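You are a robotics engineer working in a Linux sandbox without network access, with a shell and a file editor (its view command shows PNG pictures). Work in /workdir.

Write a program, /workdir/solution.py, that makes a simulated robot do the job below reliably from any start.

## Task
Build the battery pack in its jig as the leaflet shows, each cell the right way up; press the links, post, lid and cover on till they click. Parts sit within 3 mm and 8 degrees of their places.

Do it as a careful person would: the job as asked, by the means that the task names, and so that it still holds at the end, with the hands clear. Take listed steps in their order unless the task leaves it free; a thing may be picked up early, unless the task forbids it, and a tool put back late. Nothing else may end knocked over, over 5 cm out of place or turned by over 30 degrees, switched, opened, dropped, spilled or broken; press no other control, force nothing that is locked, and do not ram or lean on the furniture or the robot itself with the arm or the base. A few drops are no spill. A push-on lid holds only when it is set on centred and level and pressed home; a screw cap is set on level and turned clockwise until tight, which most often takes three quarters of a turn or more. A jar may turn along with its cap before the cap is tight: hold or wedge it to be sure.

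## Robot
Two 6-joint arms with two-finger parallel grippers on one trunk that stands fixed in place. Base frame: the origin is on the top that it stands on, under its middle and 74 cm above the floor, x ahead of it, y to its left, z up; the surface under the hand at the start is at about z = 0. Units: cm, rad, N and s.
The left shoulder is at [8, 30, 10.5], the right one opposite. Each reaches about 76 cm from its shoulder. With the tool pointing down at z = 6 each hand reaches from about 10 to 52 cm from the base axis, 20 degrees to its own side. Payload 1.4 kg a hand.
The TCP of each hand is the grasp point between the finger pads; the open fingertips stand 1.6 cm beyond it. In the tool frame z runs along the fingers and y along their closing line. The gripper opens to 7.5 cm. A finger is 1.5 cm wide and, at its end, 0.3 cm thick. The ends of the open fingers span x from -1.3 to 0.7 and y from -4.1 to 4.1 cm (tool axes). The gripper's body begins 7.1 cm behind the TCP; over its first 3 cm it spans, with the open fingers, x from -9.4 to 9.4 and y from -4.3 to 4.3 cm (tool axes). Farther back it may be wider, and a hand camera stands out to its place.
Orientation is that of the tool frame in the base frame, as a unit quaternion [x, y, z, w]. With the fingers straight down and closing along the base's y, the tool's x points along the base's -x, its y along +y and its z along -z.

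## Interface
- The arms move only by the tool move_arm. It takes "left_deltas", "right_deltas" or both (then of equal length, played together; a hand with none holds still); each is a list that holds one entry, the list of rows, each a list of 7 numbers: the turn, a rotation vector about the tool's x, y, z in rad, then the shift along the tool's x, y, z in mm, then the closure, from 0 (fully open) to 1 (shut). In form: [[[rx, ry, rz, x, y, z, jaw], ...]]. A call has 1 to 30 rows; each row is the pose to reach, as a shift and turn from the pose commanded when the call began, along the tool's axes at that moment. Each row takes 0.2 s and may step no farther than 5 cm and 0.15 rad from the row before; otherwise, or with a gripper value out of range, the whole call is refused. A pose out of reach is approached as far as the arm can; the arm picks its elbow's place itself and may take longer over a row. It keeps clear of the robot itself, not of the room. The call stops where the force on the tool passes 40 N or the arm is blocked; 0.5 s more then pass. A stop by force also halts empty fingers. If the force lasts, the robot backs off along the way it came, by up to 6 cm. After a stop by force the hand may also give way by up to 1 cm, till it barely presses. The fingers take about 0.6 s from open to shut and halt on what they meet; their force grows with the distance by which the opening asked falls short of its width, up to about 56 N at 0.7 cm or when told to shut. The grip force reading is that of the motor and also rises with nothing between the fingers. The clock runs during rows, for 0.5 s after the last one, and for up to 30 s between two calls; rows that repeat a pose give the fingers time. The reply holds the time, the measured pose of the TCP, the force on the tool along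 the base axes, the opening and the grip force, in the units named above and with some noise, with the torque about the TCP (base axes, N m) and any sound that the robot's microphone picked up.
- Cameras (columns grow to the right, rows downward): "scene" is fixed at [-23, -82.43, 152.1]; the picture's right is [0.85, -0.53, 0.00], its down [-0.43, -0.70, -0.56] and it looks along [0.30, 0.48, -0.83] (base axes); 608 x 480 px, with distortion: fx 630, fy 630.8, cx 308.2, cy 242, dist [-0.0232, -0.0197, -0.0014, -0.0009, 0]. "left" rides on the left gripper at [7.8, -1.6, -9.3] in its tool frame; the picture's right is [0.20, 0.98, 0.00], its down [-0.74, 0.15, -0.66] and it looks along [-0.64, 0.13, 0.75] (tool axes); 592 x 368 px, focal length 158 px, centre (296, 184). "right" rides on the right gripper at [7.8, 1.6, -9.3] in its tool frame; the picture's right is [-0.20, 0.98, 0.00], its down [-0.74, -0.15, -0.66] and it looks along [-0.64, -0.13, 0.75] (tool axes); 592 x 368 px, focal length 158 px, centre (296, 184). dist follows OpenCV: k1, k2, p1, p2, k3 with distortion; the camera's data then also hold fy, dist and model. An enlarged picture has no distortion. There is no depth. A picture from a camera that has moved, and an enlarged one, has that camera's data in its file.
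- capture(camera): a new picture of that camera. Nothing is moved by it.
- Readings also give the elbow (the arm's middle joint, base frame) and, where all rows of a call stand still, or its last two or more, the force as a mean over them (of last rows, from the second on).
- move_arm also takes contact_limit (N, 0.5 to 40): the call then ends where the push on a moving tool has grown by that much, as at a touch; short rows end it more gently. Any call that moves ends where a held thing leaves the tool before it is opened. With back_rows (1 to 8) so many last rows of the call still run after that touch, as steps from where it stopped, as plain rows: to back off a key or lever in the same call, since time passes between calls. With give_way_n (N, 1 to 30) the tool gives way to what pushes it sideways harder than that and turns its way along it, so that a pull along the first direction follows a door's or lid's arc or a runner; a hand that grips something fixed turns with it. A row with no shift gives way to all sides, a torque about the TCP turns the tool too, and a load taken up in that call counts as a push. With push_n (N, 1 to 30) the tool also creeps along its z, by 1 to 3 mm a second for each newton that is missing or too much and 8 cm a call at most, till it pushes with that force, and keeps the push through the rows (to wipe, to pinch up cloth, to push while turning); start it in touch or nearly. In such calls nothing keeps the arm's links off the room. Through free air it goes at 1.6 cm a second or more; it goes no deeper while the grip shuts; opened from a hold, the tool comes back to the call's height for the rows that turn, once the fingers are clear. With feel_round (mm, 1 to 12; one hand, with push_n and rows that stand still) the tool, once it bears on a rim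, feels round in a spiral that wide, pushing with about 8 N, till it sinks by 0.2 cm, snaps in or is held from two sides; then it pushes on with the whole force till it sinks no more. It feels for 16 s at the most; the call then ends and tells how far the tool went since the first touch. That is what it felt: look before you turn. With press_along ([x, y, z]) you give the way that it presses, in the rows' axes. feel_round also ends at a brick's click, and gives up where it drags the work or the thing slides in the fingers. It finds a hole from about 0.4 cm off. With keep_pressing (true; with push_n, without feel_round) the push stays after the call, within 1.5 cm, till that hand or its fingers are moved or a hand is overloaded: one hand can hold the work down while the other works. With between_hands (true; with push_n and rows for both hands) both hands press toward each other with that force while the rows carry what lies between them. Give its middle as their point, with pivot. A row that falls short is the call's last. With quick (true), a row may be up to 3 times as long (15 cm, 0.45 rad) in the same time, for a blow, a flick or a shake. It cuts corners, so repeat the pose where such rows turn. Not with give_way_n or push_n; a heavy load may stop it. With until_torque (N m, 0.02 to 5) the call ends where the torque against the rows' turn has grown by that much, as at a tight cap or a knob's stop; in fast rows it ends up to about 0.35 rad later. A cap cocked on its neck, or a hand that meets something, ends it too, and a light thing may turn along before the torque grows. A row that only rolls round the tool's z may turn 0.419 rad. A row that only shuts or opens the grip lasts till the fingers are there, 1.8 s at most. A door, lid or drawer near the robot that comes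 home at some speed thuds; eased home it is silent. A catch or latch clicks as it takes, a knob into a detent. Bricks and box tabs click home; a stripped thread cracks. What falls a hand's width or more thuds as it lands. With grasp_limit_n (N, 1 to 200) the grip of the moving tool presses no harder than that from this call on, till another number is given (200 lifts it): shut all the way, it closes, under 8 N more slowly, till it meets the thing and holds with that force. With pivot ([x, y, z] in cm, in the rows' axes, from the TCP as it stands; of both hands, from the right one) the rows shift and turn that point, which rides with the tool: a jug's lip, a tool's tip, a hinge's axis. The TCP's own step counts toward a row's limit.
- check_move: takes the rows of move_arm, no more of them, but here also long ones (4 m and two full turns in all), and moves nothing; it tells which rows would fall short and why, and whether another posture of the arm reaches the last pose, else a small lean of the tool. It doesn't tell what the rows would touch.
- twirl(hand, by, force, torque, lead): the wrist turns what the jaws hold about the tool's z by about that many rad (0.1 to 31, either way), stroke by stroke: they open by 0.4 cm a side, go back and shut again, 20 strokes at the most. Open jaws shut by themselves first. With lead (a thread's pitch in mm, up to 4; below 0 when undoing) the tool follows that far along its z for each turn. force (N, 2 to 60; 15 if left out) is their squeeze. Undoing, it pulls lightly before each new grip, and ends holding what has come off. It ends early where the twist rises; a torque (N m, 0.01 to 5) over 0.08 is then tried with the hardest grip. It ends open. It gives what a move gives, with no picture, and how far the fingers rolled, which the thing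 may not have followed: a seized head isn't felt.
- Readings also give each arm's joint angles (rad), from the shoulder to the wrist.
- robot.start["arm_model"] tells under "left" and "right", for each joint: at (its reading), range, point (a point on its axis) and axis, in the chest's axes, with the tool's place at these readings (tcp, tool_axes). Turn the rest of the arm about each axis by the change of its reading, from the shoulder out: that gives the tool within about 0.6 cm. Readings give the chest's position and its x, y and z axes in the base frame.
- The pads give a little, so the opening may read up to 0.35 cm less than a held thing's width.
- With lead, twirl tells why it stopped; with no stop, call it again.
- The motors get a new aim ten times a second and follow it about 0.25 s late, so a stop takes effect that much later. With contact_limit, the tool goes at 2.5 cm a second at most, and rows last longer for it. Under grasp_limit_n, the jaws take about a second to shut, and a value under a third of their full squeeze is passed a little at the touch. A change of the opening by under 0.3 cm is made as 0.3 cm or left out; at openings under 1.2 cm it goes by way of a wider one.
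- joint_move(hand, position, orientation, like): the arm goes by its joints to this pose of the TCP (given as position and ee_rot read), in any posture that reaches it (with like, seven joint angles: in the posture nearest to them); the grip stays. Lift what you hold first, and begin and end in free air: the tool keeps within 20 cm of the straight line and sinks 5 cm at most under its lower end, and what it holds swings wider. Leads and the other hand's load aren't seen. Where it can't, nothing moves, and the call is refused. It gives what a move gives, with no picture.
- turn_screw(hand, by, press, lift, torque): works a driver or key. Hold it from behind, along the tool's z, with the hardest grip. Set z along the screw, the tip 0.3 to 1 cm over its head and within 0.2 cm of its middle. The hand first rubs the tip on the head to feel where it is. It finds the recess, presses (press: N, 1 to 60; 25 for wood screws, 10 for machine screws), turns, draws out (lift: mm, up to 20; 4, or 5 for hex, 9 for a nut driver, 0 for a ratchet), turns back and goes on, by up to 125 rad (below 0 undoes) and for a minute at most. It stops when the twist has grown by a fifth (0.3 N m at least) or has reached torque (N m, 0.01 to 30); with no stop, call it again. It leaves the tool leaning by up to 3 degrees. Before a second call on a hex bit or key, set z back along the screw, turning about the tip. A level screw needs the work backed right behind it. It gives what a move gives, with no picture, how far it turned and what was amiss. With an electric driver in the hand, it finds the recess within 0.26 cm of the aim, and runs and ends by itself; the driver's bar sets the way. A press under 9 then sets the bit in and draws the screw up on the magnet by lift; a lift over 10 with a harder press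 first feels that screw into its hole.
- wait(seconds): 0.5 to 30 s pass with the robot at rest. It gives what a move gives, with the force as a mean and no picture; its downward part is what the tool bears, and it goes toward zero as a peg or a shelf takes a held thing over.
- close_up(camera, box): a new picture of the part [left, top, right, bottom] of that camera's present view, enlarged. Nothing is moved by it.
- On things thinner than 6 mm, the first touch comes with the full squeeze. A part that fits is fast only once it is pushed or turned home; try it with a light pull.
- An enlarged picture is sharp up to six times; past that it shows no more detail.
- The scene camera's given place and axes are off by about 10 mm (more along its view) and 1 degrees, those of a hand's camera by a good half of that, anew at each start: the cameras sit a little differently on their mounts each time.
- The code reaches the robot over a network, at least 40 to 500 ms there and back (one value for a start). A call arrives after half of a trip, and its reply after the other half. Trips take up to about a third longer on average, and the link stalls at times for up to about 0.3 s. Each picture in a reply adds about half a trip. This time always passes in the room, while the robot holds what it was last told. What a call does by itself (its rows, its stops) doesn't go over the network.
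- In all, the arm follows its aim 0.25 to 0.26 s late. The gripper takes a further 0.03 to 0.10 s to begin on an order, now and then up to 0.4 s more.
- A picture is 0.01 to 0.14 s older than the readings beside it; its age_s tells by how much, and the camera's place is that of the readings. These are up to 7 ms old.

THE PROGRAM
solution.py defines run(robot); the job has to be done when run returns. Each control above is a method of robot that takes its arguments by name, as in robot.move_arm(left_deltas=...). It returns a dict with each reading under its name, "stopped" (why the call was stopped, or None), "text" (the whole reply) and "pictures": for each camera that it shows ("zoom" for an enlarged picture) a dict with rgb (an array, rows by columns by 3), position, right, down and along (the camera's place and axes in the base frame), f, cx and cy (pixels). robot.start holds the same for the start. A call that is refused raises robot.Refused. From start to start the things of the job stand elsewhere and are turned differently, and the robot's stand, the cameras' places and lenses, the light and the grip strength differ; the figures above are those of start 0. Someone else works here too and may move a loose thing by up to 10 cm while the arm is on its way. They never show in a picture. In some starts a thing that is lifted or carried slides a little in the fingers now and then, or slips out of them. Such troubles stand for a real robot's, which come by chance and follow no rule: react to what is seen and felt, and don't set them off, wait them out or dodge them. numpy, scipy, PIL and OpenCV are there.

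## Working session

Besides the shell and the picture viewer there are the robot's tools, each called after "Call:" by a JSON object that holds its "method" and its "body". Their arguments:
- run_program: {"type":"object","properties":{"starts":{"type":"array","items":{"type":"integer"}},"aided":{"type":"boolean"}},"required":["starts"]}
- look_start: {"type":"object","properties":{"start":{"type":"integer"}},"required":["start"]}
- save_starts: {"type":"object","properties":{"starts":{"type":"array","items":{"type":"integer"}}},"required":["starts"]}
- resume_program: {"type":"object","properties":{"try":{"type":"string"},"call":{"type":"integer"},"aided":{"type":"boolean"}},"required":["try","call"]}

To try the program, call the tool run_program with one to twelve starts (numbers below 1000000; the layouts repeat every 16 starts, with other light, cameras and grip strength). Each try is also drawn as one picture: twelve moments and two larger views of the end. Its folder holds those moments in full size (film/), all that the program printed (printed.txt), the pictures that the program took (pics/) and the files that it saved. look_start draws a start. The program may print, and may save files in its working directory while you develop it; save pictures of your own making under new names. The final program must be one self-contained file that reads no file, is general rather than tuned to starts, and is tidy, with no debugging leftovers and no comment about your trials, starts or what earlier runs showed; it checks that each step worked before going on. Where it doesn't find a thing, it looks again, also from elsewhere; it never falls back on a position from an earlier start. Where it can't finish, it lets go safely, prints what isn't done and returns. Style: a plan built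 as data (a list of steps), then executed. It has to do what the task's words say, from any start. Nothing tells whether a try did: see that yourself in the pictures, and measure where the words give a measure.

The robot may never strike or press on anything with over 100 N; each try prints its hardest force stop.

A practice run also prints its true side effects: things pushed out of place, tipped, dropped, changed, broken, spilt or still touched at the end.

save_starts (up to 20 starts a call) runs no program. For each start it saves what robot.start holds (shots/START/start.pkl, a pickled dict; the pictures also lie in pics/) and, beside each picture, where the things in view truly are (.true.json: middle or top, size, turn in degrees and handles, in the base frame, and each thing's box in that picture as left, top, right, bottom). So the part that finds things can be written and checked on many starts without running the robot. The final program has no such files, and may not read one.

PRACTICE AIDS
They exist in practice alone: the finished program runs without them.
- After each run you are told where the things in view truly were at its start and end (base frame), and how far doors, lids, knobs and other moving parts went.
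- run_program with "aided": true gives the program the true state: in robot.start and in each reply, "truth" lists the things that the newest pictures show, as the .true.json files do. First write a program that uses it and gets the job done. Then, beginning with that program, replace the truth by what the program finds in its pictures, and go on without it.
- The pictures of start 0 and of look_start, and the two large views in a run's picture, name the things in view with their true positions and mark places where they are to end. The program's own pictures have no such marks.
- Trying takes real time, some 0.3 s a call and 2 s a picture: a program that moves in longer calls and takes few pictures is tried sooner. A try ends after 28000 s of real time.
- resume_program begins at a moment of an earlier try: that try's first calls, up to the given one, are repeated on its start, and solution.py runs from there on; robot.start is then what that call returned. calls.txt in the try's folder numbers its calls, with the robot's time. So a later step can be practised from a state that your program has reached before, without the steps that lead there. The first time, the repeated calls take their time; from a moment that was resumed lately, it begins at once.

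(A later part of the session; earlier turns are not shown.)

```bash
cd /workdir && cat src/f_sight.py; cat dev/hooks.py; cat dev/common.py
```

```text
# ---------------------------------------------------------------- finding and measuring

VIEW = np.array([592, 368])
POCKET_FLOOR = 0.3
# How a fallen thing may be tilted out of a rest, and how high its lowest point may lie.
TILTS = np.r_[[EYE], spin(X, [-0.4, 0.4]), spin(Y, [-0.4, 0.4])]
PERCHES = np.array([0.3, 1.5, 4.0])


@dataclass
class Sighting:
    """One fit of a thing to a picture, what the filter needs to learn from it, and the guess that it began with."""
    pose: np.ndarray
    edges: float
    paint: float
    evidence: tuple
    guess: np.ndarray
    askew: bool

    @property
    def merit(self):
        return self.edges + 0.5 * self.paint - 0.08 * self.askew

    @property
    def good(self):
        return self.edges > 0.62 and self.paint > -0.1 and self.merit > 0.85


def best_of(sightings):
    return max(sightings, key=lambda sighting: sighting.merit, default=None)


def alike(kind, first, second, turn=0.3, way=0.8):
    steps = offset(first @ kind.twins, second)
    return bool(((length(steps[:, :3]) < turn) & (length(steps[:, 3:]) < way)).any())


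class Sight:
    """What is known about the bench, and the ways of looking that keep it up to date."""

    def __init__(self, robot):
        self.robot = robot
        self.arms = [Arm(robot, side) for side in SIDES]
        self.things = [Thing(kind) for kind in KINDS for _ in range(kind.count)]
        self.belief = Belief(self.arms, self.things)
        self.at_work = False

    def all(self, kind):
        return [thing for thing in self.things if thing.kind is kind]

    def one(self, kind):
        return self.all(kind)[0]

    def known(self):
        return [thing for thing in self.things if thing.pose is not None]

    def missing(self, kind):
        return [thing for thing in self.all(kind) if thing.pose is None]

    def placed(self, arm, things):
        back = inverse(arm.eye())
        return [(thing.shape, back @ thing.place()) for thing in things]

    def others(self, arm, thing):
        return self.placed(arm, [other for other in self.known() if other is not thing])

    def picture(self, arm, around=None, bare=False):
        """A picture of the arm's camera, enlarged around some points of the table if they are given."""
        self.belief.forget_play(arm)
        if around is None:
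            data = self.robot.capture(camera=arm.side)["pictures"][arm.side]
        else:
            points = carry(inverse(arm.eye()), around)
            pixels = np.clip(158.1 * points[:, :2] / np.maximum(points[:, 2:], 2) + VIEW / 2, 0, VIEW)
            half = VIEW / 2 * np.clip(((np.ptp(pixels, axis=0) + 12) / VIEW).max() * 1.1, 1 / 6, 1)
            middle = np.clip((pixels.min(0) + pixels.max(0)) / 2, half, VIEW - half)
            frame = [int(round(edge)) for edge in (*(middle - half), *(middle + half))]
            data = self.robot.close_up(camera=arm.side, box=frame)["pictures"]["zoom"]
        picture = Picture(data, arm.balance, arm.table)
        if not bare:
            solids = finger_solids(arm.gap, -6.9) + [GRIPPER_BODY]
            picture.covered = picture.mask([(solids, inverse(arm.mount()))], 1 + picture.focal / 200)
        return picture

    def close_picture(self, arm, thing, margin):
        corners = carry(thing.place(), thing.shape.corners)
        return self.picture(arm, (corners[:, None] + margin * grid([-1, 1], [-1, 1], [0])).reshape(-1, 3))

    def calibrate(self, arm):
        """Learns the camera's colours from the grey gripper and the table, and its place from the fingers."""
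        arm.open_to(FULL_GAP)
        tint = tints(self.robot.capture(camera=arm.side)["pictures"][arm.side]["rgb"])
        grey, table = (np.median(part.reshape(-1, 3), 0) for part in (tint[320:360, 270:320], tint[:150]))
        arm.balance, arm.table = np.r_[grey[:2], table[2]], (table - grey)[:2]
        fingers = Thing(Kind("fingers", Shape(*finger_solids(arm.gap))))
        fingers.pose, fingers.holder = EYE, arm
        picture = self.picture(arm, carry(arm.place(), grid([0], [-6, 6], [2.5, -2])), bare=True)
        sighting = best_of(self.measure(arm, picture, fingers, []) for _ in range(3))
        if sighting.edges < 0.7:
            raise Trouble(f"the {arm.side} camera does not show its fingers clearly")
        self.belief.learn(*sighting.evidence)

    def measure(self, arm, picture, thing, others=None, hint=None):
        """Fits a thing to a picture, from a hint, from where it is expected, or from where its paint matches."""
        shape, sightings = thing.shape, []
        others = self.others(arm, thing) if others is None else others
        expected, slopes, spread = self.belief.expect(arm, thing)
        chosen = picture.unhidden(shape, expected, shape.spots, others, itself=False)
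        for attempt in range(3):
            start = expected if hint is None else hint
            if attempt != (hint is None and picture.blur(shape, expected, spread) > 3):
                start = picture.climb(shape, expected[None], np.linalg.cholesky(spread)[None], chosen)[0][0]
            pose, information, edges = picture.fit(shape, start, expected, spread, others)
            match, whole = picture.paint_match(shape, pose, picture.unhidden(shape, pose, shape.spots, others))
            step = offset(expected, pose)
            likely = step @ np.linalg.solve(spread, step) < 45
            sightings.append(Sighting(pose, edges * likely, match / max(whole, 1), (slopes, spread, step, information),
                                      thing.pose, thing.askew))
            best = best_of(sightings)
            if best.edges > 0.8 or (attempt and best.paint < 0):
                break
        return best

    def look(self, arm, thing, picture=None, edges=1.0):
        """Measures a thing that should be about where it is thought to be; tells whether it is.
        Of a thing that is sure to be there, that share of its edges will do, whatever its paint."""
        if picture is None:
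            picture = self.close_picture(arm, thing, np.sqrt(np.trace(self.belief.expect(arm, thing)[2][3:, 3:])))
        sighting = self.measure(arm, picture, thing)
        seen = sighting.good or sighting.edges > edges
        if seen:
            self.belief.learn(*sighting.evidence)
        return seen

    def refit(self, arm, thing, pose, doubts):
        """Measures a thing that is sure to be near a pose, allowing it more and more likely turns and shifts."""
        thing.pose, tried = pose, []
        picture = self.close_picture(arm, thing, 0.7)
        for number, (turns, shifts) in enumerate(doubts):
            self.unsure(thing, pose, turns, shifts)
            sighting = self.measure(arm, picture, thing)
            tried.append((sighting.merit - 0.06 * number, number, sighting))
            if sighting.good or sighting.edges > 0.7:
                break
        _, number, sighting = max(tried)
        self.unsure(thing, pose, *doubts[number])
        if sighting.edges > 0.45:
            self.belief.learn(*sighting.evidence)
        return sighting

    def in_view(self, arm, picture, thing):
        """The share of the thing's near side that the picture can show, and how well its paint matches there."""
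        shape, pose = thing.shape, inverse(arm.eye()) @ thing.place()
        spots = carry(pose, shape.spots)
        front = (spots * (shape.normals @ pose[:3, :3].T)).sum(1) < 0
        pixels = picture.project(spots)
        shown = front & picture.inside(pixels) & ~picture.covered[picture.index(pixels)] & (spots[:, 2] > 1)
        shown[shown] = picture.unhidden(shape, pose, shape.spots[shown], self.others(arm, thing), itself=False)
        match, whole = picture.paint_match(shape, pose, shown)
        return shown.sum() / front.sum(), match / max(whole, 1)

    def tied(self, arm):
        """Whether the arm knows where it stands among the things found so far."""
        return min((np.trace(self.belief.expect(arm, thing)[2][3:, 3:]) for thing in self.known()), default=0) < 0.7

    def pockets(self, kind):
        """The floors of the pockets in which such things can stand."""
        floors = [np.zeros((0, 3))]
        for wanted, owner, places in ((CELL, RACK, POCKETS), (CELL, BASE, HOLES), (SENSOR, STAND, [(0, 0)])):
            holder = self.one(owner)
            if kind is wanted and holder.pose is not None and not holder.loose:
                floors.append(carry(holder.place(), np.array([[x, y, POCKET_FLOOR] for x, y in places])))
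        return np.concatenate(floors)

    def buried(self, kind, pose):
        """Whether a thing at this pose would reach into the table or, outside of pockets, into a known thing."""
        spots = carry(pose, kind.shape.spots)
        inside = spots[:, Z] < -0.4
        for other in self.known():
            own = carry(inverse(other.place()), spots)
            inside |= np.any([solid.contains(own, -0.25) for solid in other.shape.solids], 0)
        beside = (length(spots[:, None, :2] - self.pockets(kind)[:, :2]) > 1.5).all(1)
        return (inside & beside).mean() > 0.03

    def guesses(self, arm, picture, kind, starts, turns, shifts):
        """The likeliest poses near these for a thing not yet known, going by paint alone. Its likely turns
        are about the table's axes; its likely shifts are the columns of a matrix."""
        eye, shape, some = arm.eye(), kind.shape, slice(None, None, 2)
        starts = starts[np.argsort(-picture.paint_match(shape, inverse(eye) @ starts, some)[0])[:36]]
        steps, back = np.zeros((len(starts), 6, 6)), np.swapaxes(starts[:, :3, :3], 1, 2)
        steps[:, :3, :3], steps[:, 3:, 3:] = back * turns, back @ shifts
        steps[:, 3:, :3] = np.cross(shape.middle, steps[:, :3, :3], axisb=1, axisc=1)
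        poses, matches = picture.climb(shape, inverse(eye) @ starts, steps, some, 24, 7)
        shares = matches / np.maximum(picture.paint_match(shape, poses, some)[1], 1)
        found = []
        for index in np.argsort(-shares * np.abs(matches) ** 0.5):
            pose = eye @ poses[index]
            if shares[index] > 0.1 and len(found) < 3 and not any(alike(kind, pose, other) for other in found):
                found += [] if self.taken(arm, kind, pose) or self.buried(kind, pose) else [pose]
        return found

    def resting_guesses(self, arm, picture, kind, spot):
        """Guesses for a thing that stands in a pocket or rests on the table."""
        pockets = [pocket for pocket in self.pockets(kind) if length(pocket[:2] - spot[:2]) < 1.5]
        if pockets:
            starts, slack = shift(*pockets[0]) @ kind.rests[:-1], 0.15
        else:
            starts, slack = shift(*spot[:2]) @ kind.lies, 0.5 + 0.1 * kind.shape.radius
        return self.guesses(arm, picture, kind, starts, (0, 0, 0.25), np.diag([slack, slack, 0]))

    def askew_guesses(self, arm, picture, kind, spot):
        """Guesses for a thing that lies tilted or raised somewhere on the line of sight to a spot."""
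        eye = arm.eye()[:3, 3]
        sight, slack = unit(spot - eye), 0.3 + 0.1 * kind.shape.radius
        tilted = (TILTS[:, None] @ kind.lies).reshape(-1, 4, 4)
        tilted[:, :3, 3] -= carry(tilted, kind.shape.middle[None])[:, 0]
        heights = PERCHES[:, None] - carry(tilted, kind.shape.corners)[..., Z].min(1)
        starts = shift(*(eye + sight * (heights.T[..., None] - eye[Z]) / sight[Z]).T) @ tilted
        fellows = [thing for thing in self.known() if thing.kind is kind]
        picture = picture.without([(shape.solids, pose) for shape, pose in self.placed(arm, fellows)])
        shifts = slack * np.eye(3) + (1 - slack / 2) * np.outer(sight, sight)
        return self.guesses(arm, picture, kind, starts.reshape(-1, 4, 4), (0.22,) * 3, shifts)

    def taken(self, arm, kind, pose):
        """Whether a known thing could be the one that the arm sees at this pose."""
        for other in self.known():
            if other.kind is kind:
                away = carry(inverse(other.place()) @ pose, kind.shape.middle[None])[0] - kind.shape.middle
                if away @ np.linalg.solve(self.belief.expect(arm, other)[2][3:, 3:] + 0.25 * np.eye(3), away) < 10:
                    return True
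        return False

    def unsure(self, thing, pose, turns, shifts):
        """Gives a thing a pose, with likely errors along its holder's axes."""
        spread = doubt(pose, turns, shifts)
        if thing.kind.round:
            spread[Z] = spread[:, Z] = 0
        thing.pose = pose
        self.belief.restart(thing, spread)

    def lay(self, thing, pose, askew=False):
        """Takes a thing to be loose, and about at this pose.
        A round one that lies askew is rolled till its y is level."""
        thing.holder, thing.askew = None, askew
        if askew:
            roll = math.atan2(pose[Z, Y], pose[Z, X]) * thing.kind.round
            self.unsure(thing, pose @ spin(Z, roll), (0.12,) * 3, (0.5,) * 3)
        else:
            self.unsure(thing, pose, (0.004, 0.004, 0.12), (0.5, 0.5, 0.03))

    def try_out(self, arm, picture, thing, guess, askew, hint=None):
        """Measures a missing thing as if it were known to be about at this pose."""
        self.lay(thing, guess, askew)
        sighting = self.measure(arm, picture, thing, hint=hint)
        sighting.edges *= self.in_view(arm, picture, thing)[0] > 0.45
        thing.pose = None
        if askew and self.buried(thing.kind, arm.eye() @ sighting.pose):
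            sighting.edges = 0
        return sighting

    def identify(self, arm, picture, thing, spot, anyhow, hunch=None):
        """Tries to make out a missing thing about a spot, if need be lying anyhow; tells whether it did.
        A thing whose ends differ has to fit clearly better one way round than the other."""
        kind = thing.kind
        tried = [] if hunch is None else [self.try_out(arm, picture, thing, hunch, thing.askew)]
        for guess in self.resting_guesses(arm, picture, kind, spot):
            if not any(alike(kind, guess, one.guess) and not one.askew for one in tried):
                tried.append(self.try_out(arm, picture, thing, guess, False))
        if anyhow and not any(one.merit > 1.1 for one in tried):
            for guess in self.askew_guesses(arm, picture, kind, spot):
                rough = self.try_out(arm, picture, thing, guess, True)
                tried += [rough, self.try_out(arm, picture, thing, arm.eye() @ rough.pose, True)]
        good = [one for one in tried if one.good]
        best = max(good, key=lambda one: one.merit + 0.1 * (one.guess is hunch), default=None)
        if best and len(kind.twins) == 1 and (hunch is None or not alike(kind, hunch, best.guess)):
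            turned = self.try_out(arm, picture, thing, best.guess @ spin(Z, PI), best.askew, best.pose @ spin(Z, PI))
            best = best_of([best, turned]) if abs(best.merit - turned.merit) > 0.05 else None
        if best and best.good and not self.taken(arm, kind, arm.eye() @ best.pose):
            self.lay(thing, best.guess, best.askew)
< truncated lines 282-294 >
        _, labels, stats, _ = cv2.connectedComponentsWithStats(cv2.morphologyEx(mask, cv2.MORPH_CLOSE, disc(1)))
        eye, found = arm.eye(), []
        for label in np.flatnonzero(stats[1:, cv2.CC_STAT_AREA] > picture.focal ** 2 / 2500) + 1:
            patch = np.uint8(labels == label)
            rays = picture.rays(np.argwhere(patch)[:, ::-1]) @ eye[:3, :3].T
            if (unit(rays)[:, Z] > -0.3).any():
                continue
            depths = (kind.shape.middle[Z] * 1.3 - eye[Z, 3]) / rays[:, Z]
            points = eye[:3, 3] + rays * depths[:, None]
            size = ((depths / picture.focal) ** 2 / length(rays)).sum() / (kind.shape.spot_area * len(kind.shape.spots))
            rim = (cv2.dilate(patch, disc(grow + 3)) > cv2.dilate(patch, disc(grow))) & ~picture.covered
            on_table = ground[rim].sum() > rim.sum() * (0.6 if kind is SENSOR else 0.35)
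            if 0.05 < size < (2 if kind is CELL else 0.7) and on_table and length(points.mean(0) - eye[:3, 3]) < 56:
                found.append(points)
        return sorted(found, key=lambda points: length(points.mean(0) - eye[:3, 3]))

    def find_all(self, arm, picture, kind):
        """Makes out the missing things of a kind that a close picture shows."""
        eye = arm.eye()
        for pocket in sorted(self.pockets(kind), key=lambda point: length(point - eye[:3, 3])):
            shown = picture.inside(picture.project(carry(inverse(eye), pocket + kind.shape.corners))).all()
            if shown and self.missing(kind) and not self.taken(arm, kind, shift(*pocket)):
                self.identify(arm, picture, self.missing(kind)[0], pocket, False)
        for points in self.blobs(arm, picture, kind, kind.clues):
            in_pocket = length(self.pockets(kind)[:, :2] - points.mean(0)[:2]).min(initial=9) < 2
            if self.missing(kind) and (self.at_work or not (in_pocket or kind is SENSOR)):
                self.identify(arm, picture, self.missing(kind)[0], points.mean(0), self.at_work)

    def discover(self, arm, picture):
        """Takes a close look at whatever in a whole picture could be a missing thing."""
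        for kind in KINDS:
            spots = []
            for _ in range(6):
                blobs = self.blobs(arm, picture, kind, kind.clues) if self.missing(kind) else []
                blobs = [points for points in blobs if all(length(points.mean(0) - spot) > 2 for spot in spots)]
                if not blobs:
                    break
                spots.append(blobs[0].mean(0))
                margin = grid([-1, 1], [-1, 1], [-1, 1]) * (1.2 + 0.1 * kind.shape.radius)
                close = self.picture(arm, (blobs[0][:, None] + margin).reshape(-1, 3))
                for wanted in (kind, CELL, SENSOR)[:3 if kind in (RACK, STAND) else 1]:
                    self.find_all(arm, close, wanted)


# ================================================================ development only
import pickle, time, os
np.set_printoptions(precision=2, suppress=True, linewidth=220)
_out = open('out.txt', 'w'); _count = itertools.count(); os.makedirs('dbg', exist_ok=True); DEV = {}; FULL = list(PLAN)
def dbg(*a): print(*a, file=_out, flush=True)
def brief(T): return '(%.2f %.2f %.2f y%.1f t%.1f)' % (*T[:3, 3], math.degrees(math.atan2(T[1, 0], T[0, 0]) if abs(T[2, 2]) > .5 else math.atan2(T[1, 2], T[0, 2])), math.degrees(math.acos(np.clip(T[2, 2], -1, 1))))
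_measure = Sight.measure
def measure(self, arm, picture, thing, others=None, hint=None):
    s = _measure(self, arm, picture, thing, others, hint); n = next(_count)
    im = np.ascontiguousarray(picture.rgb[:, :, ::-1]); oth = self.others(arm, thing) if others is None else others
    exp = s.pose @ inverse(nudge(s.evidence[2]))
    for M, col, sp in ((exp, (0, 255, 255), 12), (s.pose, (255, 0, 255), 4)):
        for u, v in np.rint(picture.project(carry(M, picture.outline(thing.shape, M, oth, sp)[0]))).astype(int): im[v, u:u + 2] = col
    text = '%d %s %s e%.2f p%.2f' % (n, arm.side[0], thing.kind.name, s.edges, s.paint) + ' askew' * thing.askew
    cv2.putText(im, text, (3, 14), 0, .5, (0, 255, 255), 1); cv2.imwrite('dbg/%04d.jpg' % n, im)
    dbg('  M', text, 'OK' if s.good else '--', brief(arm.eye() @ s.pose), 'step', s.evidence[2] * [57.3, 57.3, 57.3, 10, 10, 10])
    return s
Sight.measure = measure
def save(w, name):
    r = w.robot; w.robot = None
    for a in w.arms: a.robot = None
    w.planner()
    st = dict(arms=[{k: v for k, v in a.__dict__.items() if k not in ('held',)} for a in w.arms], spread=w.belief.spread, askew=[t.askew for t in w.things], heights=w.ground.heights,
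              things=[(t.pose, None if t.holder is None else ('arm', w.arms.index(t.holder)) if t.holder in w.arms else ('thing', w.things.index(t.holder))) for t in w.things])
    pickle.dump(st, open(name, 'wb')); w.robot = r
    for a in w.arms: a.robot = r
_note = Arm.note
def note(self, reply):
    _note(self, reply); DEV['reply'] = reply
    if reply.get('truth'): DEV['truth'] = reply['truth']
Arm.note = note
_play = Arm.play
def play(self, rows, **o):
    try: return _play(self, rows, **o)
    finally:
        r = DEV['reply']; P = self.place(); snd = [l for l in r['text'].split('\n') if any(k in l for k in ('sound', 'click', 'thud', 'heard'))]
        dbg('  P %s t%.1f n%d' % (self.side[0], r['t'], len(rows)), P[:3, 3], 'off', (P[:3, 3] - self.place(rows[-1] if DEV.get('want') is None else DEV['want'])[:3, 3]) * 10, 'c' if DEV.pop('want', None) is None else 'w', 'F', np.round(r[self.side + '_ft_force']), 'g%.2f' % self.gap, (r['stopped'] or '')[:150].replace('the force on the tool changed by as much as was asked; the commanded pose now lies on the row', 'TOUCH')[:110], *snd)
Arm.play = play
def traced(cls, name, show):
    f = getattr(cls, name)
    def g(self, *a, **k):
        t = time.process_time()
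        try: r = f(self, *a, **k)
        except Trouble as e: dbg('TROUBLE in', name, e); raise
        s = show(self, a, r)
        if s is not None: dbg(name.upper(), s, 'cpu %.1f/%.0f' % (time.process_time() - t, time.process_time()))
        return r
    setattr(cls, name, g)
traced(Planner, 'next_move', lambda s, a, m: 'NONE' if m is None else '%s %s %s w%.1f tool %s tilt %.0f %s drop %.2f final %s' % (m.arm.side, m.thing.kind.name, brief(m.thing.place()), m.grasp.width, m.tool[:3, 3], math.degrees(math.acos(min(1, -m.tool[2, 2]))), '' if m.target is None else brief(m.target), m.drop, m.final))
traced(Builder, 'view', lambda s, a, r: 'missing ' + ' '.join(t.kind.name for t in s.things if t.pose is None))
traced(Builder, 'inspect', lambda s, a, r: a[2].name)
traced(Builder, 'accomplish', lambda s, a, r: save(s, 'state_%02d.pkl' % [x.name for x in FULL].index(a[0].name)) or a[0].name + ' ' + '=' * 30)
traced(Builder, 'begin', lambda s, a, r: save(s, 'state.pkl') or '')
_lead = Arm.lead
def lead(self, rows, *a, **o):
    DEV['want'] = rows[-1] if len(rows) <= 30 else None
    return _lead(self, rows, *a, **o)
Arm.lead = lead

_truth = open('truth.txt', 'w')
class Spy:
    def __init__(self, r): self.r = r; self.start = r.start; self.Refused = r.Refused
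    def __getattr__(self, k):
        f = getattr(self.r, k)
        def g(**a):
            try: rep = f(**a)
            except self.Refused as e: dbg('REFUSED', k, e); raise
            if k != 'move_arm' and rep.get('truth'):
                print(rep.get('t'), a.get('camera'), '|'.join('%s %s y%s t%s' % (t['name'], t.get('centre'), t.get('yaw'), t.get('tilt')) for t in rep['truth']), file=_truth, flush=True)
            if k == 'move_arm' and (rep['stopped'] and 'as much as' not in rep['stopped'] or 'short' in rep['text']): dbg('TEXT', rep['text'].replace('\n', ' / ')[:1500])
            return rep
        return g
_run = run
def run(robot):
    t = time.time(); _run(Spy(robot)); dbg('END real %.0f cpu %.0f' % (time.time() - t, time.process_time()))
_next = Planner.next_move
def next_move(self, *a):
    m = _next(self, *a)
    if m is None: save(DEV['w'], 'state_hopeless%d.pkl' % DEV['w'].daring)
    return m
Planner.next_move = next_move
_init = Builder.__init__
def init(self, r): _init(self, r); DEV['w'] = self
Builder.__init__ = init
_recover = Builder.recover
def recover(self):
    DEV['nrec'] = DEV.get('nrec', 0) + 1; save(self, 'trouble_%02d.pkl' % DEV['nrec']); dbg('RECOVER', DEV['nrec']); return _recover(self)
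Builder.recover = recover

NAMES = {'cell': 'green cell', 'base': 'pack base', 'link': 'cell link', 'sensor': 'heat sensor', 'post': 'post', 'lid': 'lid', 'cover': 'cover', 'jig': 'jig'}
def true_of(t):
    c = [np.array(x['centre']) for x in DEV.get('truth', []) if NAMES[t.kind.name] in x['name'] and 'centre' in x]
    return min(c, key=lambda p: length(p - t.middle())) if c else None
_guide = Builder.guide_in
def guide_in(self, arm, seat, *a):
    t, b = arm.held, self.one(BASE); T, B = true_of(t), true_of(b)
    if T is not None and B is not None and t is not b:
        e = (t.middle() - b.middle()) - (T - B); R = arm.place()[:3, :3]
        dbg('RELERR', arm.side[0], t.kind.name, 'up' if t.place()[2, 2] > 0 else 'down', 'tool', np.round(10 * e @ R, 1), 'base', np.round(10 * e @ b.place()[:3, :3], 1), 'baseerr', np.round(10 * (b.middle() - B), 1))
    return _guide(self, arm, seat, *a)
Builder.guide_in = guide_in
_ease = Builder.ease_down
def ease_down(arm, seat, goal, enough):
    h = _ease(arm, seat, goal, enough); dbg('EASE %s %.2f %s' % (arm.held.kind.name, h, 'in' if arm.clicked or h <= max(goal, enough) else 'STUCK')); return h
Builder.ease_down = staticmethod(ease_down)
_snote = Spy.__getattr__
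def _getattr(self, k):
    g = _snote(self, k)
    def f(**a):
        rep = g(**a)
        if rep.get('truth'): DEV['truth'] = rep['truth']
        return rep
    return f
Spy.__getattr__ = _getattr
import sys,pickle,glob,json,time,os
sys.path.insert(0,'/workdir')
import tools
for _f in sorted(glob.glob('/workdir/src/?_*.py')): exec(compile(open(_f).read(),_f,'exec'))
np.set_printoptions(precision=3,suppress=True,linewidth=200)
def overlay(p,items,k=1,others=()):
    im=cv2.resize(np.ascontiguousarray(p.rgb[:,:,::-1]),None,fx=k,fy=k,interpolation=cv2.INTER_CUBIC)
    for sh,M in items:
        P,_=p.outline(sh,M,others,3)
        for u,v in np.rint((p.project(carry(M,P))+0.5)*k-0.5).astype(int): im[v,u]=(255,0,255);im[v,u+1]=(255,255,255)
    return im
def fitdims(make,par,views,fixed=(),reaches=(5,4,3,3,2.5,2,2,2),sd=.3,quiet=False):
    """views: dicts p,key,arg,pre(optional pose between key pose and object),others ; poses: dict key->[M,M0,sd6]"""
    views,poses=views;par=dict(par);keys=[k for k in par if k not in fixed];p0=np.array([par[k] for k in keys]);nk=len(keys);pk=list(poses)
    for rc in reaches:
        N=nk+6*len(pk);H=np.zeros((N,N));b=np.zeros(N);qs=[];cache={}
        H[:nk,:nk]+=np.eye(nk)/sd**2;b[:nk]+=(np.array([par[k] for k in keys])-p0)/sd**2
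        for v in views:
            a=v.get('arg')
            if a not in cache:
                sh=make(par,a);cache[a]=sh,np.array([(make(dict(par,**{k:par[k]+1e-4}),a).edges[:,:6]-sh.edges[:,:6])/1e-4 for k in keys])
            sh,dE=cache[a];p=v['p'];M=poses[v['key']][0];P,al=p.outline(sh,M,v.get('others',()),3)
            if 'keep' in v: k_=v['keep'](P);P,al=P[k_],al[k_]
            E=sh.edges;D=E[:,3:6]-E[:,:3];t=np.clip(((P[:,None]-E[:,:3])*D).sum(2)/np.maximum((D*D).sum(1),1e-12),0,1)
            e=length(E[:,:3]+t[...,None]*D-P[:,None]).argmin(1);t=t[np.arange(len(P)),e]
            S=carry(M,P);px=p.project(S);n=unit(p.project(carry(M,P+.01*al))-px)[:,::-1]*[1,-1];off,w=p.nearest_edges(px,n,rc);r=-off
            g=p.focal/S[:,2:]*np.c_[n,-(n*S[:,:2]).sum(1)/S[:,2]]@M[:3,:3]
            J=np.c_[((dE[:,e,:3]+t[:,None]*(dE[:,e,3:]-dE[:,e,:3]))*g).sum(2).T,np.cross(P,g),g];sc=max(.8,rc/2.5);W=w/(1+(r/sc)**2)**2/sc**2*.3
            ix=np.r_[np.arange(nk),nk+6*pk.index(v['key'])+np.arange(6)];H[np.ix_(ix,ix)]+=J.T@(J*W[:,None]);b[ix]+=J.T@(W*r);qs.append((w*(np.abs(r)<1)).mean())
        for i,k in enumerate(pk):
            M,M0,s=poses[k];ix=nk+6*i+np.arange(6);H[ix,ix]+=1/np.array(s)**2;b[ix]+=offset(M0,M)/np.array(s)**2
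        x=-np.linalg.solve(H,b)
        for k,d in zip(keys,x): par[k]+=d
        for i,k in enumerate(pk): poses[k][0]=poses[k][0]@nudge(x[nk+6*i:nk+6*i+6])
    s=np.sqrt(np.diag(np.linalg.inv(H)))
    if not quiet: print('q',np.round(np.percentile(qs,[0,10,50,90]),2),', '.join('%s=%.3f(%.0f)'%(k,par[k],1000*e) for k,e in zip(keys,s)))
    return par
def load(name):
    st=pickle.load(open(name,'rb'))
    class R: start=pickle.load(open('/workdir/shots/0/start.pkl','rb'))
    w=Builder(R)
    for a,d in zip(w.arms,st['arms']): a.__dict__.update(d)
    w.belief.spread=st['spread'];w.ground.heights=st['heights']
    for t,(p,h) in zip(w.things,st['things']):
        t.pose=p;t.holder=None if h is None else (w.arms if h[0]=='arm' else w.things)[h[1]]
        if h and h[0]=='arm': t.holder.held=t
    for t,a in zip(w.things,st.get('askew',[])): t.askew=a
    return w
def brief(T): return '(%.2f %.2f %.2f y%.1f t%.1f)' % (*T[:3, 3], math.degrees(math.atan2(T[1, 0], T[0, 0]) if abs(T[2, 2]) > .5 else math.atan2(T[1, 2], T[0, 2])), math.degrees(math.acos(np.clip(T[2, 2], -1, 1))))
import re,functools
@functools.cache
def shots(run):
    """(file, json, side, gap, time) of every picture that the program took"""
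    fs=sorted(glob.glob(run+'/pics/*.png'),key=lambda f:int(os.path.basename(f).split('_')[0]))[3:]
    P=[(float(m.group(2)),m.group(1),float(m.group(3))) for m in (re.match(r'  P (.) t([\d.]+).* g([-\d.]+) ',l) for l in open(run+'/out.txt')) if m]
    ts=[float(l.split()[1]) for l in open(run+'/calls.txt') if 'close_up' in l or 'capture' in l];out=[]
    for f,t in zip(fs,ts):
        last=[g for g in P if g[0]<=t+.05][-1];out.append((f,json.load(open(f[:-3]+'json')),last[1],last[2],t))
    return out
def at(w,run,n):
    """arm and n-th picture of a run; sets the arm's joints and gap"""
    f,d,side,gap,t=shots(run)[n];d=dict(d,rgb=cv2.imread(f)[:,:,::-1].copy())
    cam=np.eye(4);cam[:3,:3]=np.c_[d['right'],d['down'],d['along']];cam[:3,3]=d['position'];cam=squared(cam)
    arm=w.arms[side=='r'];arm.gap=gap;arm.joints=arm.joints_at_look=backward(arm.side,cam@inverse(camera_mount(arm.side)))
    p=Picture(d,arm.balance,arm.table);p.covered=p.mask([(finger_solids(arm.gap,-6.9)+[GRIPPER_BODY],inverse(arm.mount()))],1+p.focal/200);return arm,p
def showing(w,run,point,radius,t0=0,t1=1e9,off=110,big=40):
    ns=[]
    for n,(f,d,side,gap,t) in enumerate(shots(run)):
        if n<2 or not t0<=t<=t1 or 'zoom' not in f: continue
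        arm=w.arms[side=='r'];cam=np.eye(4);cam[:3,:3]=np.c_[d['right'],d['down'],d['along']];cam[:3,3]=d['position']
        v=carry(inverse(arm.eye(backward(arm.side,squared(cam)@inverse(camera_mount(arm.side))))),np.array([point],float))[0]
        if v[2]>5 and abs(v[:2]/v[2]*d['f']+[d['cx'],d['cy']]-[296,184]).max()<off and d['f']*radius/v[2]>big: ns.append(n)
    return ns
```

```bash
cd /workdir && sed -n 276,298p src/f_sight.py; ls runs/042_start1647 runs/042_start1647/film; cat runs/042_start1647/printed.txt; cat runs/042_start1645/printed.txt; cat runs/042_start1654/printed.txt; cat runs/042_start1653/printed.txt
```

```text
        best = max(good, key=lambda one: one.merit + 0.1 * (one.guess is hunch), default=None)
        if best and len(kind.twins) == 1 and (hunch is None or not alike(kind, hunch, best.guess)):
            turned = self.try_out(arm, picture, thing, best.guess @ spin(Z, PI), best.askew, best.pose @ spin(Z, PI))
            best = best_of([best, turned]) if abs(best.merit - turned.merit) > 0.05 else None
        if best and best.good and not self.taken(arm, kind, arm.eye() @ best.pose):
            self.lay(thing, best.guess, best.askew)
            self.belief.learn(*best.evidence)
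        return thing.pose is not None

    def blobs(self, arm, picture, kind, paints):
        """Points on the table for each patch of these paints that could be such a thing and that
        no known thing explains, nearest first."""
        plain_paint = kind.paint in ("steel", "black", "shiny")
        alike_things = [thing for thing in self.known() if plain_paint or set(paints) & set(thing.shape.paints)]
        grow = 1 + picture.focal / 100
        explained = picture.mask([(shape.solids, pose) for shape, pose in self.placed(arm, alike_things)], grow)
        ground = (picture.off_table < 3) | (picture.score("wood") > 0) | picture.mask(
            [(shape.solids, pose) for shape, pose in self.placed(arm, self.known())], grow)
        mask = np.uint8(np.any([picture.score(paint) > 0 for paint in paints], 0) & ~explained & ~picture.covered)
        _, labels, stats, _ = cv2.connectedComponentsWithStats(cv2.morphologyEx(mask, cv2.MORPH_CLOSE, disc(1)))
        eye, found = arm.eye(), []
        for label in np.flatnonzero(stats[1:, cv2.CC_STAT_AREA] > picture.focal ** 2 / 2500) + 1:
            patch = np.uint8(labels == label)
runs/042_start1647:
calls.txt
film
film.png
pics
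printed.txt
solution.py

runs/042_start1647/film:
00_0s.png
01_37s.png
02_97s.png
03_141s.png
04_201s.png
05_278s.png
06_457s.png
07_639s.png
08_794s.png
09_934s.png
10_1158s.png
11_1351s.png
plus-up cell 3: stopped in row 5 (left hand): the held thing left the tool; the commanded pose is now the measured one
plus-up cell 5: stopped in row 6 (right hand): the held thing left the tool; the commanded pose is now the measured one
lid: stopped in row 5 (right hand): the held thing left the tool; the commanded pose is now the measured one
Stopped: no way was found to get the lid to its place. Not done: lid, contact cover.
plus-up cell 3: stopped in row 5 (right hand): the held thing left the tool; the commanded pose is now the measured one
Stopped: no way was found to get the cell to its place. Not done: minus-up cell 5, link 1, link 2, link 3, link 4, terminal post, lid, contact cover.
plus-up cell 5: stopped in row 5 (left hand): the held thing left the tool; the commanded pose is now the measured one
minus-up cell 5: the fingers met something on their way to the cell
minus-up cell 5: the fingers met something on their way to the cell
minus-up cell 5: the fingers met something on their way to the cell
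minus-up cell 5: the fingers met something on their way to the cell
minus-up cell 5: the fingers met something on their way to the cell
minus-up cell 5: the fingers met something on their way to the cell
minus-up cell 5: the fingers met something on their way to the cell
minus-up cell 5: the fingers met something on their way to the cell
minus-up cell 5: the fingers met something on their way to the cell
minus-up cell 5: the fingers met something on their way to the cell
minus-up cell 5: the fingers met something on their way to the cell
minus-up cell 5: the fingers met something on their way to the cell
minus-up cell 5: the fingers met something on their way to the cell
minus-up cell 5: stopped in row 2 (left hand): the force on the tool passed its limit at 40 N (the readings are from after the stop); the commanded pose is now the measured one
minus-up cell 5: the fingers met something on their way to the cell
link 2: the fingers missed the link
contact cover: the fingers missed the cover
contact cover: stopped in row 2 (right hand): the force on the tool passed its limit at 45 N (the readings are from after the stop); the commanded pose is now the measured one
contact cover: stopped in row 2 (right hand): the force on the tool passed its limit at 43 N (the readings are from after the stop); the commanded pose is now the measured one
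contact cover: stopped in row 7 (right hand): the force on the tool passed its limit at 44 N (the readings are from after the stop); the commanded pose is now the measured one
contact cover: stopped in row 7 (right hand): the force on the tool passed its limit at 48 N (the readings are from after the stop); the commanded pose is now the measured one
contact cover: stopped in row 6 (right hand): the force on the tool passed its limit at 50 N (the readings are from after the stop); the commanded pose is now the measured one
contact cover: stopped in row 9 (right hand): the force on the tool passed its limit at 44 N (the readings are from after the stop); the commanded pose is now the measured one
contact cover: the cover does not go home
contact cover: the cover does not go home
contact cover: the cover does not go home
contact cover: the cover does not go home
contact cover: the cover does not go home
contact cover: the cover does not go home
contact cover: the cover does not go home
contact cover: the cover does not go home
contact cover: the cover does not go home
contact cover: the cover does not go home
contact cover: the cover does not go home
contact cover: the cover does not go home
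contact cover: the cover does not go home
contact cover: the cover does not go home
contact cover: the cover does not go home
Stopped: too many tries. Not done: contact cover.
```

View /workdir/runs/042_start1647/film.png

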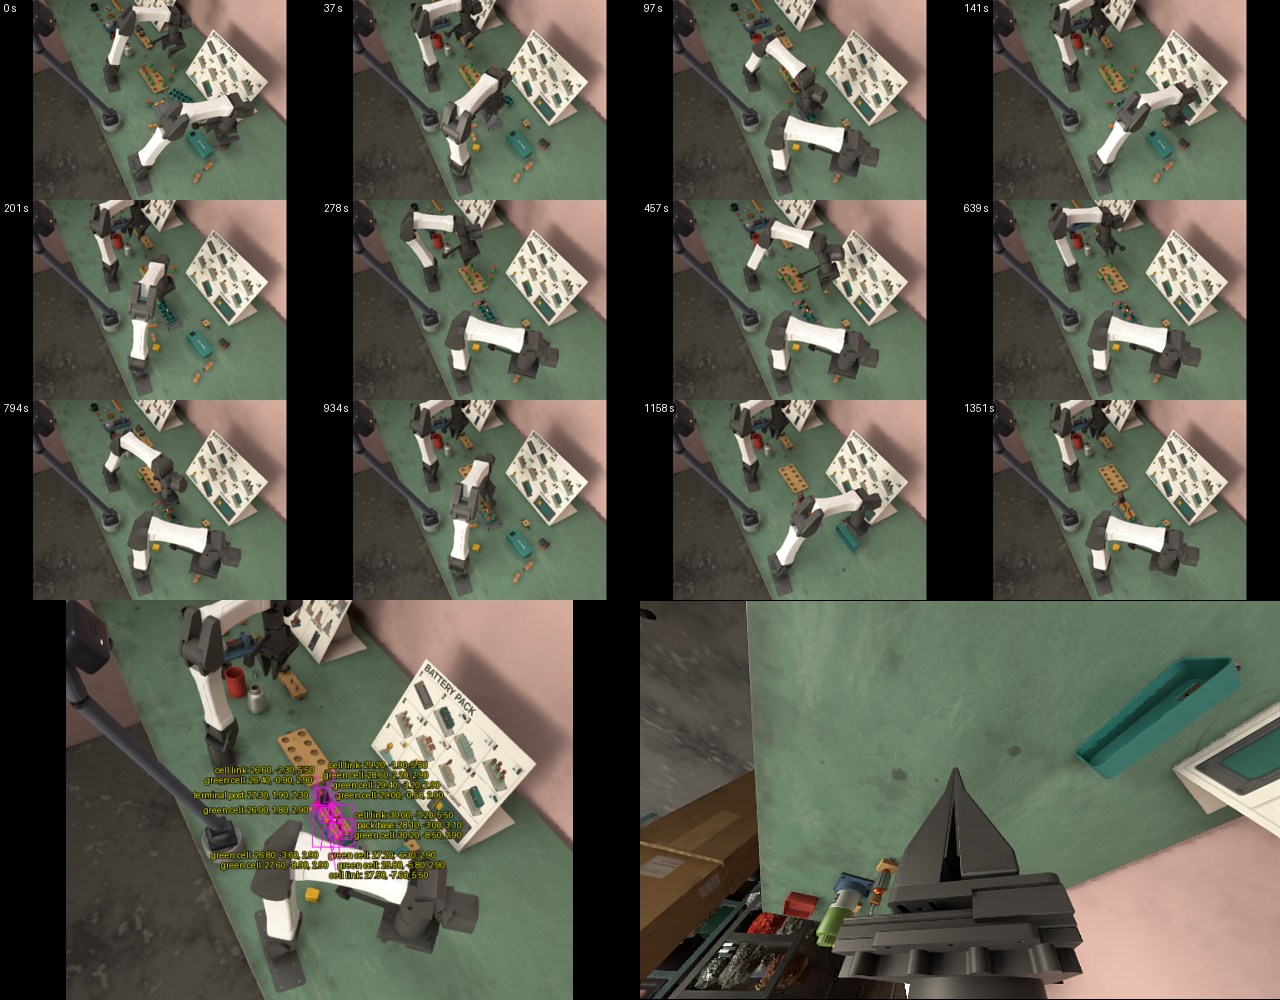

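```bash
cd /workdir && ls runs | cut -d_ -f1 | uniq -c | tail -32 | tr '\n' ' '; echo; grep -H -E "left the tool|has left the fingers" runs/*/printed.txt | sed -e 's/runs\///' -e 's/\/printed.txt//' -e 's/: the held thing left.*//' -e 's/stopped in //' | awk -F: '{print $1, $2, $3}'
```

```text
      8 012       3 013       3 014       1 015       3 016       1 017       1 018       2 019       2 020       1 021       1 022       1 023       1 024       1 025       1 026       6 027       1 028      12 029       1 030       1 031       1 032      12 033      12 034      12 035      12 036      12 037       1 038       1 039       1 040      12 041      12 042       1 043 
027_start62 base into the jig  row 4 (left hand)
027_start62 plus-up cell 4  row 6 (left hand)
029_start64 plus-up cell 5  row 5 (left hand)
029_start64 minus-up cell 3  row 1 (left hand)
029_start65 base into the jig  row 5 (left hand)
029_start68 base into the jig  row 5 (left hand)
029_start73 base into the jig  row 19 (right hand)
029_start77 plus-up cell 3  row 5 (right hand)
029_start77 minus-up cell 2  row 6 (right hand)
033_start68 minus-up cell 5  row 5 (left hand)
033_start73 plus-up cell 2  row 5 (right hand)
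033_start75 plus-up cell 3  row 5 (left hand)
037_start1607 plus-up cell 4  row 6 (left hand)
041_start1620 lid  row 5 (right hand)
042_start1645 plus-up cell 3  row 5 (right hand)
042_start1646 plus-up cell 4  row 5 (left hand)
042_start1646 minus-up cell 4  row 5 (left hand)
042_start1647 plus-up cell 3  row 5 (left hand)
042_start1647 plus-up cell 5  row 6 (right hand)
042_start1647 lid  row 5 (right hand)
042_start1648 link 4  row 5 (left hand)
042_start1654 plus-up cell 5  row 5 (left hand)
```

```bash
cd /workdir && for r in 027 029 033 034 035 036 037 041 042; do echo -n "$r: "; ls -d runs/${r}_* | sed 's/.*start//' | tr '\n' ' '; echo; done; grep -c "TEXT.*left the tool" runs/0[23]*/out.txt runs/04*/out.txt 2>/dev/null | grep -v ':0'; grep -h "TEXT.*left the tool" runs/041_start1620/out.txt | cut -c1-900; grep -n -B12 -A25 "TEXT.*left the tool" runs/041_start1620/out.txt | cut -c1-200
```

```text
027: 49 51 55 56 60 62 
029: 64 65 67 68 69 70 71 72 73 74 75 77 
033: 64 65 66 67 68 71 72 73 74 75 77 78 
034: 80 81 83 84 85 86 87 88 89 92 93 95 
035: 100 102 103 106 107 110 113 119 96 97 98 99 
036: 101 111 112 114 115 116 118 122 123 126 129 135 
037: 1600 1601 1602 1603 1604 1605 1606 1607 1608 1609 1610 1611 
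041: 1612 1613 1614 1615 1616 1617 1619 1620 1623 1624 1625 1639 
042: 1644 1645 1646 1647 1648 1649 1650 1651 1652 1653 1654 1655 
runs/027_start62/out.txt:2
runs/029_start64/out.txt:2
runs/029_start65/out.txt:1
runs/029_start68/out.txt:1
runs/029_start73/out.txt:1
runs/029_start77/out.txt:2
runs/033_start68/out.txt:1
runs/033_start73/out.txt:1
runs/033_start75/out.txt:1
runs/041_start1620/out.txt:1
TEXT t: 1050.5 / left_position: [24.43, 41.6, 16.96] / left_ee_rot: [-0.274, 0.962, -0.005, 0.005] / left_ft_force: [-0.5, -0.2, 0.2] / left_torque: [-0.05, 0.0, 0.01] / left_finger_gap: 2.81 / left_grip_force: 0.0 / left_joint angles: [-0.569, -0.033, 0.0, 1.679, 1.489, 1.559, -0.012] / left_elbow: [6.99, 30.59, 36.89] / right_position: [51.96, -46.73, 6.01] / right_ee_rot: [-0.349, 0.922, 0.05, 0.162] / right_ft_force: [-0.2, 0.7, -0.6] / right_torque: [0.01, 0.01, -0.05] / right_finger_gap: 0.0 / right_grip_force: 39.3 / right_joint angles: [-0.372, 0.831, 0.0, 0.897, 1.234, 1.279, -1.068] / right_elbow: [26.03, -37.8, 28.3] / right joints allow a turn about the tool's z of: [3.142, -0.873] / chest position: [0.01, -0.01, 10.49] / chest axes: [[1.0, 0.0, 0.0], [0.0, 1.0, 0.0], [0.0, 0.0, 1.0]] / stopped in row 5 (right hand): the held thing left the tool; the commanded pose is now the
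748-NEXT_MOVE right lid (53.01 -45.17 0.00 y-138.4 t0.0) w5.8 tool [ 52.76 -45.4    3.14] tilt 20  drop 0.00 final False cpu 0.0/155
749-  P r t1037.3 n1 [ 45.72 -41.89   6.5 ] off [ -2.69   1.67 -18.02] c F [ 2. -2.  0.] g7.20 
750-  P r t1039.7 n7 [ 52.45 -45.38   8.41] off [ -3.11   0.27 -20.28] w F [ 2. -1.  1.] g7.20 
751-  P r t1040.7 n1 [ 52.44 -45.4    8.39] off [-0.76  1.11 -0.68] c F [-1.  1.  0.] g7.20 
752-  M 212 r sensor stand e0.96 p0.82 OK (45.65 -19.77 0.08 y100.4 t0.2) step [ 0.01 -0.14  0.03  0.93  0.2   0.81]
753-VIEW missing  cpu 0.4/156
754-  M 213 r lid e0.96 p0.90 OK (53.00 -45.27 0.04 y-138.3 t0.1) step [0.1  0.05 0.04 0.75 0.66 0.36]
755-  M 214 r lid e0.73 p0.48 OK (53.00 -45.27 0.03 y41.7 t0.1) step [-0.1  -0.01 -0.64  0.03 -0.31  0.3 ]
756-  M 215 r lid e0.96 p0.90 OK (53.00 -45.27 0.04 y-138.3 t0.1) step [  0.1    0.02 -30.68  -0.98   9.61   0.36]
757-  P r t1044.3 n1 [ 52.53 -45.38   5.23] off [-2.07  1.03 -9.13] w F [ 5. -2.  0.] g7.20 
758-  P r t1046.1 n4 [ 52.87 -45.47   3.33] off [1.29 0.08 1.83] w F [ 1. -0.  0.] g7.20 
759-  P r t1047.9 n1 [ 52.86 -45.42   3.24] off [-0.25 -0.42 -4.5 ] c F [-2. -1.  1.] g5.68 
760:TEXT t: 1050.5 / left_position: [24.43, 41.6, 16.96] / left_ee_rot: [-0.274, 0.962, -0.005, 0.005] / left_ft_force: [-0.5, -0.2, 0.2] / left_torque: [-0.05, 0.0, 0.01] / left_finger_gap: 2.81 / le
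761-  P r t1050.5 n5 [ 52.96 -45.48   6.05] off [ 0.98 -0.58 -1.91] w F [-0.  1. -1.] g0.00 stopped in row 5 (right hand): the held thing left the tool; the commanded pose is now the measured one
762-RECOVER 2
763-  P l t1051.5 n1 [22.95 41.42 16.97] off [-0.01  0.65  0.1 ] c F [ 1.  0. -0.] g2.81 
764-  P r t1052.5 n1 [ 52.96 -45.48   6.04] off [ 0.   0.  -0.1] c F [ 0.  0. -1.] g0.00 
765-  P r t1054.2 n1 [ 52.95 -45.51   6.04] off [-0.09 -0.3  -0.  ] c F [-0.  1. -0.] g0.60 
766-  P r t1055.5 n1 [ 53.03 -45.47   8.88] off [ 0.83  0.42 -1.62] w F [-8.  3. -2.] g0.60 
767-  P r t1056.5 n1 [ 53.03 -45.47   8.9 ] off [-0.13 -1.04  3.97] c F [2. 0. 1.] g0.00 
768-  P r t1060.9 n17 [ 37.74 -37.    15.17] off [-1.07  0.44  1.2 ] w F [ 4. -1.  1.] g0.00 
769-  M 216 r sensor stand e0.87 p0.82 OK (45.59 -19.79 -0.01 y100.5 t0.1) step [ 0.09 -0.05  0.1   0.9   0.76 -0.09]
770-  M 217 r lid e0.07 p0.44 -- (52.85 -46.55 0.01 y-178.0 t0.0) step [ 0.01  0.01 -0.63 -2.95 -0.16  0.07]
771-  M 218 r lid e0.11 p0.21 -- (50.95 -48.04 -0.00 y-52.5 t0.0) step [-0.    0.02 -1.82 -0.1  -3.6  -0.04]
772-  M 219 r lid e0.22 p0.24 -- (50.52 -48.59 -0.00 y136.1 t0.0) step [ 0.01 -0.01  4.77  0.14  4.83 -0.01]
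773-  M 220 r lid e0.78 p0.98 askew OK (46.88 -44.85 3.53 y134.3 t36.6) step [-10.78   0.33  -2.98  -1.06  -0.66   3.77]
774-  M 221 r lid e0.78 p0.98 askew OK (46.90 -44.87 3.53 y134.4 t36.7) step [-0.54 -0.06  0.09 -0.22 -0.04  0.18]
775-  M 222 r lid e0.53 p0.86 askew -- (48.40 -45.24 3.55 y-36.9 t30.1) step [-4.08 -0.35  2.43  0.28 -0.06  0.23]
776-  M 223 r lid e0.54 p0.83 askew -- (48.42 -45.32 3.62 y-37.5 t29.2) step [-0.15 -0.92 -0.31  0.26 -0.35  1.02]
777-  M 224 r lid e0.62 p0.90 askew OK (46.29 -44.33 4.68 y-45.6 t35.7) step [-2.02  4.13 -1.81 -0.68 -0.52 -3.68]
778-  M 225 r lid e0.68 p0.98 askew OK (46.39 -44.16 4.57 y-42.8 t38.0) step [ 5.62  1.94  2.13  0.18  1.92 -1.17]
779-  M 226 r lid e0.75 p0.99 askew OK (46.90 -44.87 3.52 y-45.7 t36.7) step [0.33 0.1  0.06 0.34 0.03 0.11]
780-VIEW missing lid cpu 5.0/162
781-  P r t1068.8 n6 [ 25.64 -40.92  17.03] off [-0.86  0.08  0.09] w F [ 2. -0.  1.] g0.00 
782-  M 227 r sensor stand e0.90 p0.77 OK (45.66 -19.89 -0.04 y100.4 t0.0) step [ 0.05  0.03 -0.   -0.25  0.23 -0.39]
783-  M 228 r lid e0.96 p0.89 OK (52.59 -44.63 -0.04 y-140.3 t0.2) step [ 0.06 -0.14  1.   -0.63  1.29 -0.37]
784-  M 229 r lid e0.83 p0.79 OK (52.60 -44.63 -0.05 y39.7 t0.1) step [-0.05  0.13 -1.12  1.7  -1.1  -0.47]
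785-  M 230 r lid e0.83 p0.79 OK (52.61 -44.64 -0.05 y39.8 t0.1) step [ -0.04   0.09 -24.96   8.44   5.64  -0.54]
```

```bash
cd /workdir && tail -n 150 runs/042_start1647/calls.txt | head -80 | cut -c1-150; ls runs/042_start1647/pics | tail -5; cat dev/mont.py
```

```text
535 968.5 s move_arm
536 969.5 s move_arm
537 970.7 s move_arm
538 971.9 s move_arm
539 973.1 s move_arm
540 974.3 s move_arm
541 975.5 s move_arm
542 977.3 s move_arm
543 978.3 s move_arm
544 978.6 s close_up
545 979.5 s close_up
546 985.6 s move_arm
547 986.8 s move_arm
548 987.1 s capture
549 988.1 s close_up
550 989.8 s move_arm
551 991.8 s move_arm
552 993.0 s move_arm
553 994.8 s move_arm
554 995.2 s close_up
555 1001.6 s move_arm
556 1002.0 s close_up
557 1002.9 s close_up
558 1004.4 s move_arm
559 1005.4 s move_arm
560 1006.5 s move_arm
561 1007.7 s move_arm
562 1008.9 s move_arm
563 1010.1 s move_arm
564 1011.3 s move_arm
565 1012.6 s move_arm
566 1014.4 s move_arm
567 1015.5 s move_arm
568 1017.4 s move_arm
569 1018.4 s move_arm
570 1018.7 s close_up
571 1019.9 s close_up
572 1021.5 s move_arm
573 1026.3 s move_arm
574 1027.3 s move_arm
575 1027.6 s capture
576 1029.0 s close_up
577 1030.9 s move_arm
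578 1032.9 s move_arm
579 1034.2 s move_arm
580 1036.0 s move_arm
581 1036.3 s close_up
582 1041.8 s move_arm
583 1042.1 s close_up
584 1042.9 s close_up
585 1044.4 s move_arm
586 1045.4 s move_arm
587 1047.0 s move_arm
588 1048.2 s move_arm
589 1049.4 s move_arm
590 1050.6 s move_arm
591 1051.8 s move_arm
592 1053.0 s move_arm
593 1054.8 s move_arm
594 1056.0 s move_arm
595 1057.7 s move_arm
596 1058.7 s move_arm
597 1059.0 s close_up
598 1059.7 s close_up
599 1061.5 s move_arm
600 1065.7 s move_arm
601 1066.9 s move_arm
602 1067.2 s capture
603 1068.7 s close_up
604 1072.3 s move_arm
605 1074.5 s move_arm
606 1075.5 s move_arm
607 1076.7 s move_arm
608 1078.5 s move_arm
609 1078.8 s close_up
610 1086.7 s move_arm
611 1088.1 s move_arm
612 1088.5 s close_up
613 1089.5 s close_up
614 1090.7 s close_up
734_zoom.png
737_right.json
737_right.png
738_zoom.json
738_zoom.png
"""mont.py cols scale run:n run:n ... -> tmp/a.png"""
import sys,cv2,numpy as np,glob
c,s=int(sys.argv[1]),float(sys.argv[2]);ims=[];run=None
for a in sys.argv[3:]:
    if ':' in a: run,a=a.split(':')
    f=a if '/' in a else glob.glob('/workdir/runs/%s*%s/dbg/%04d.jpg'%(*run.split('/'),int(a)))[0]
    ims.append(cv2.resize(cv2.imread(f),(int(592*s),int(368*s)),interpolation=cv2.INTER_AREA))
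while len(ims)%c: ims.append(ims[0]*0)
cv2.imwrite('/workdir/tmp/a.png',np.vstack([np.hstack(ims[i:i+c]) for i in range(0,len(ims),c)]))
```

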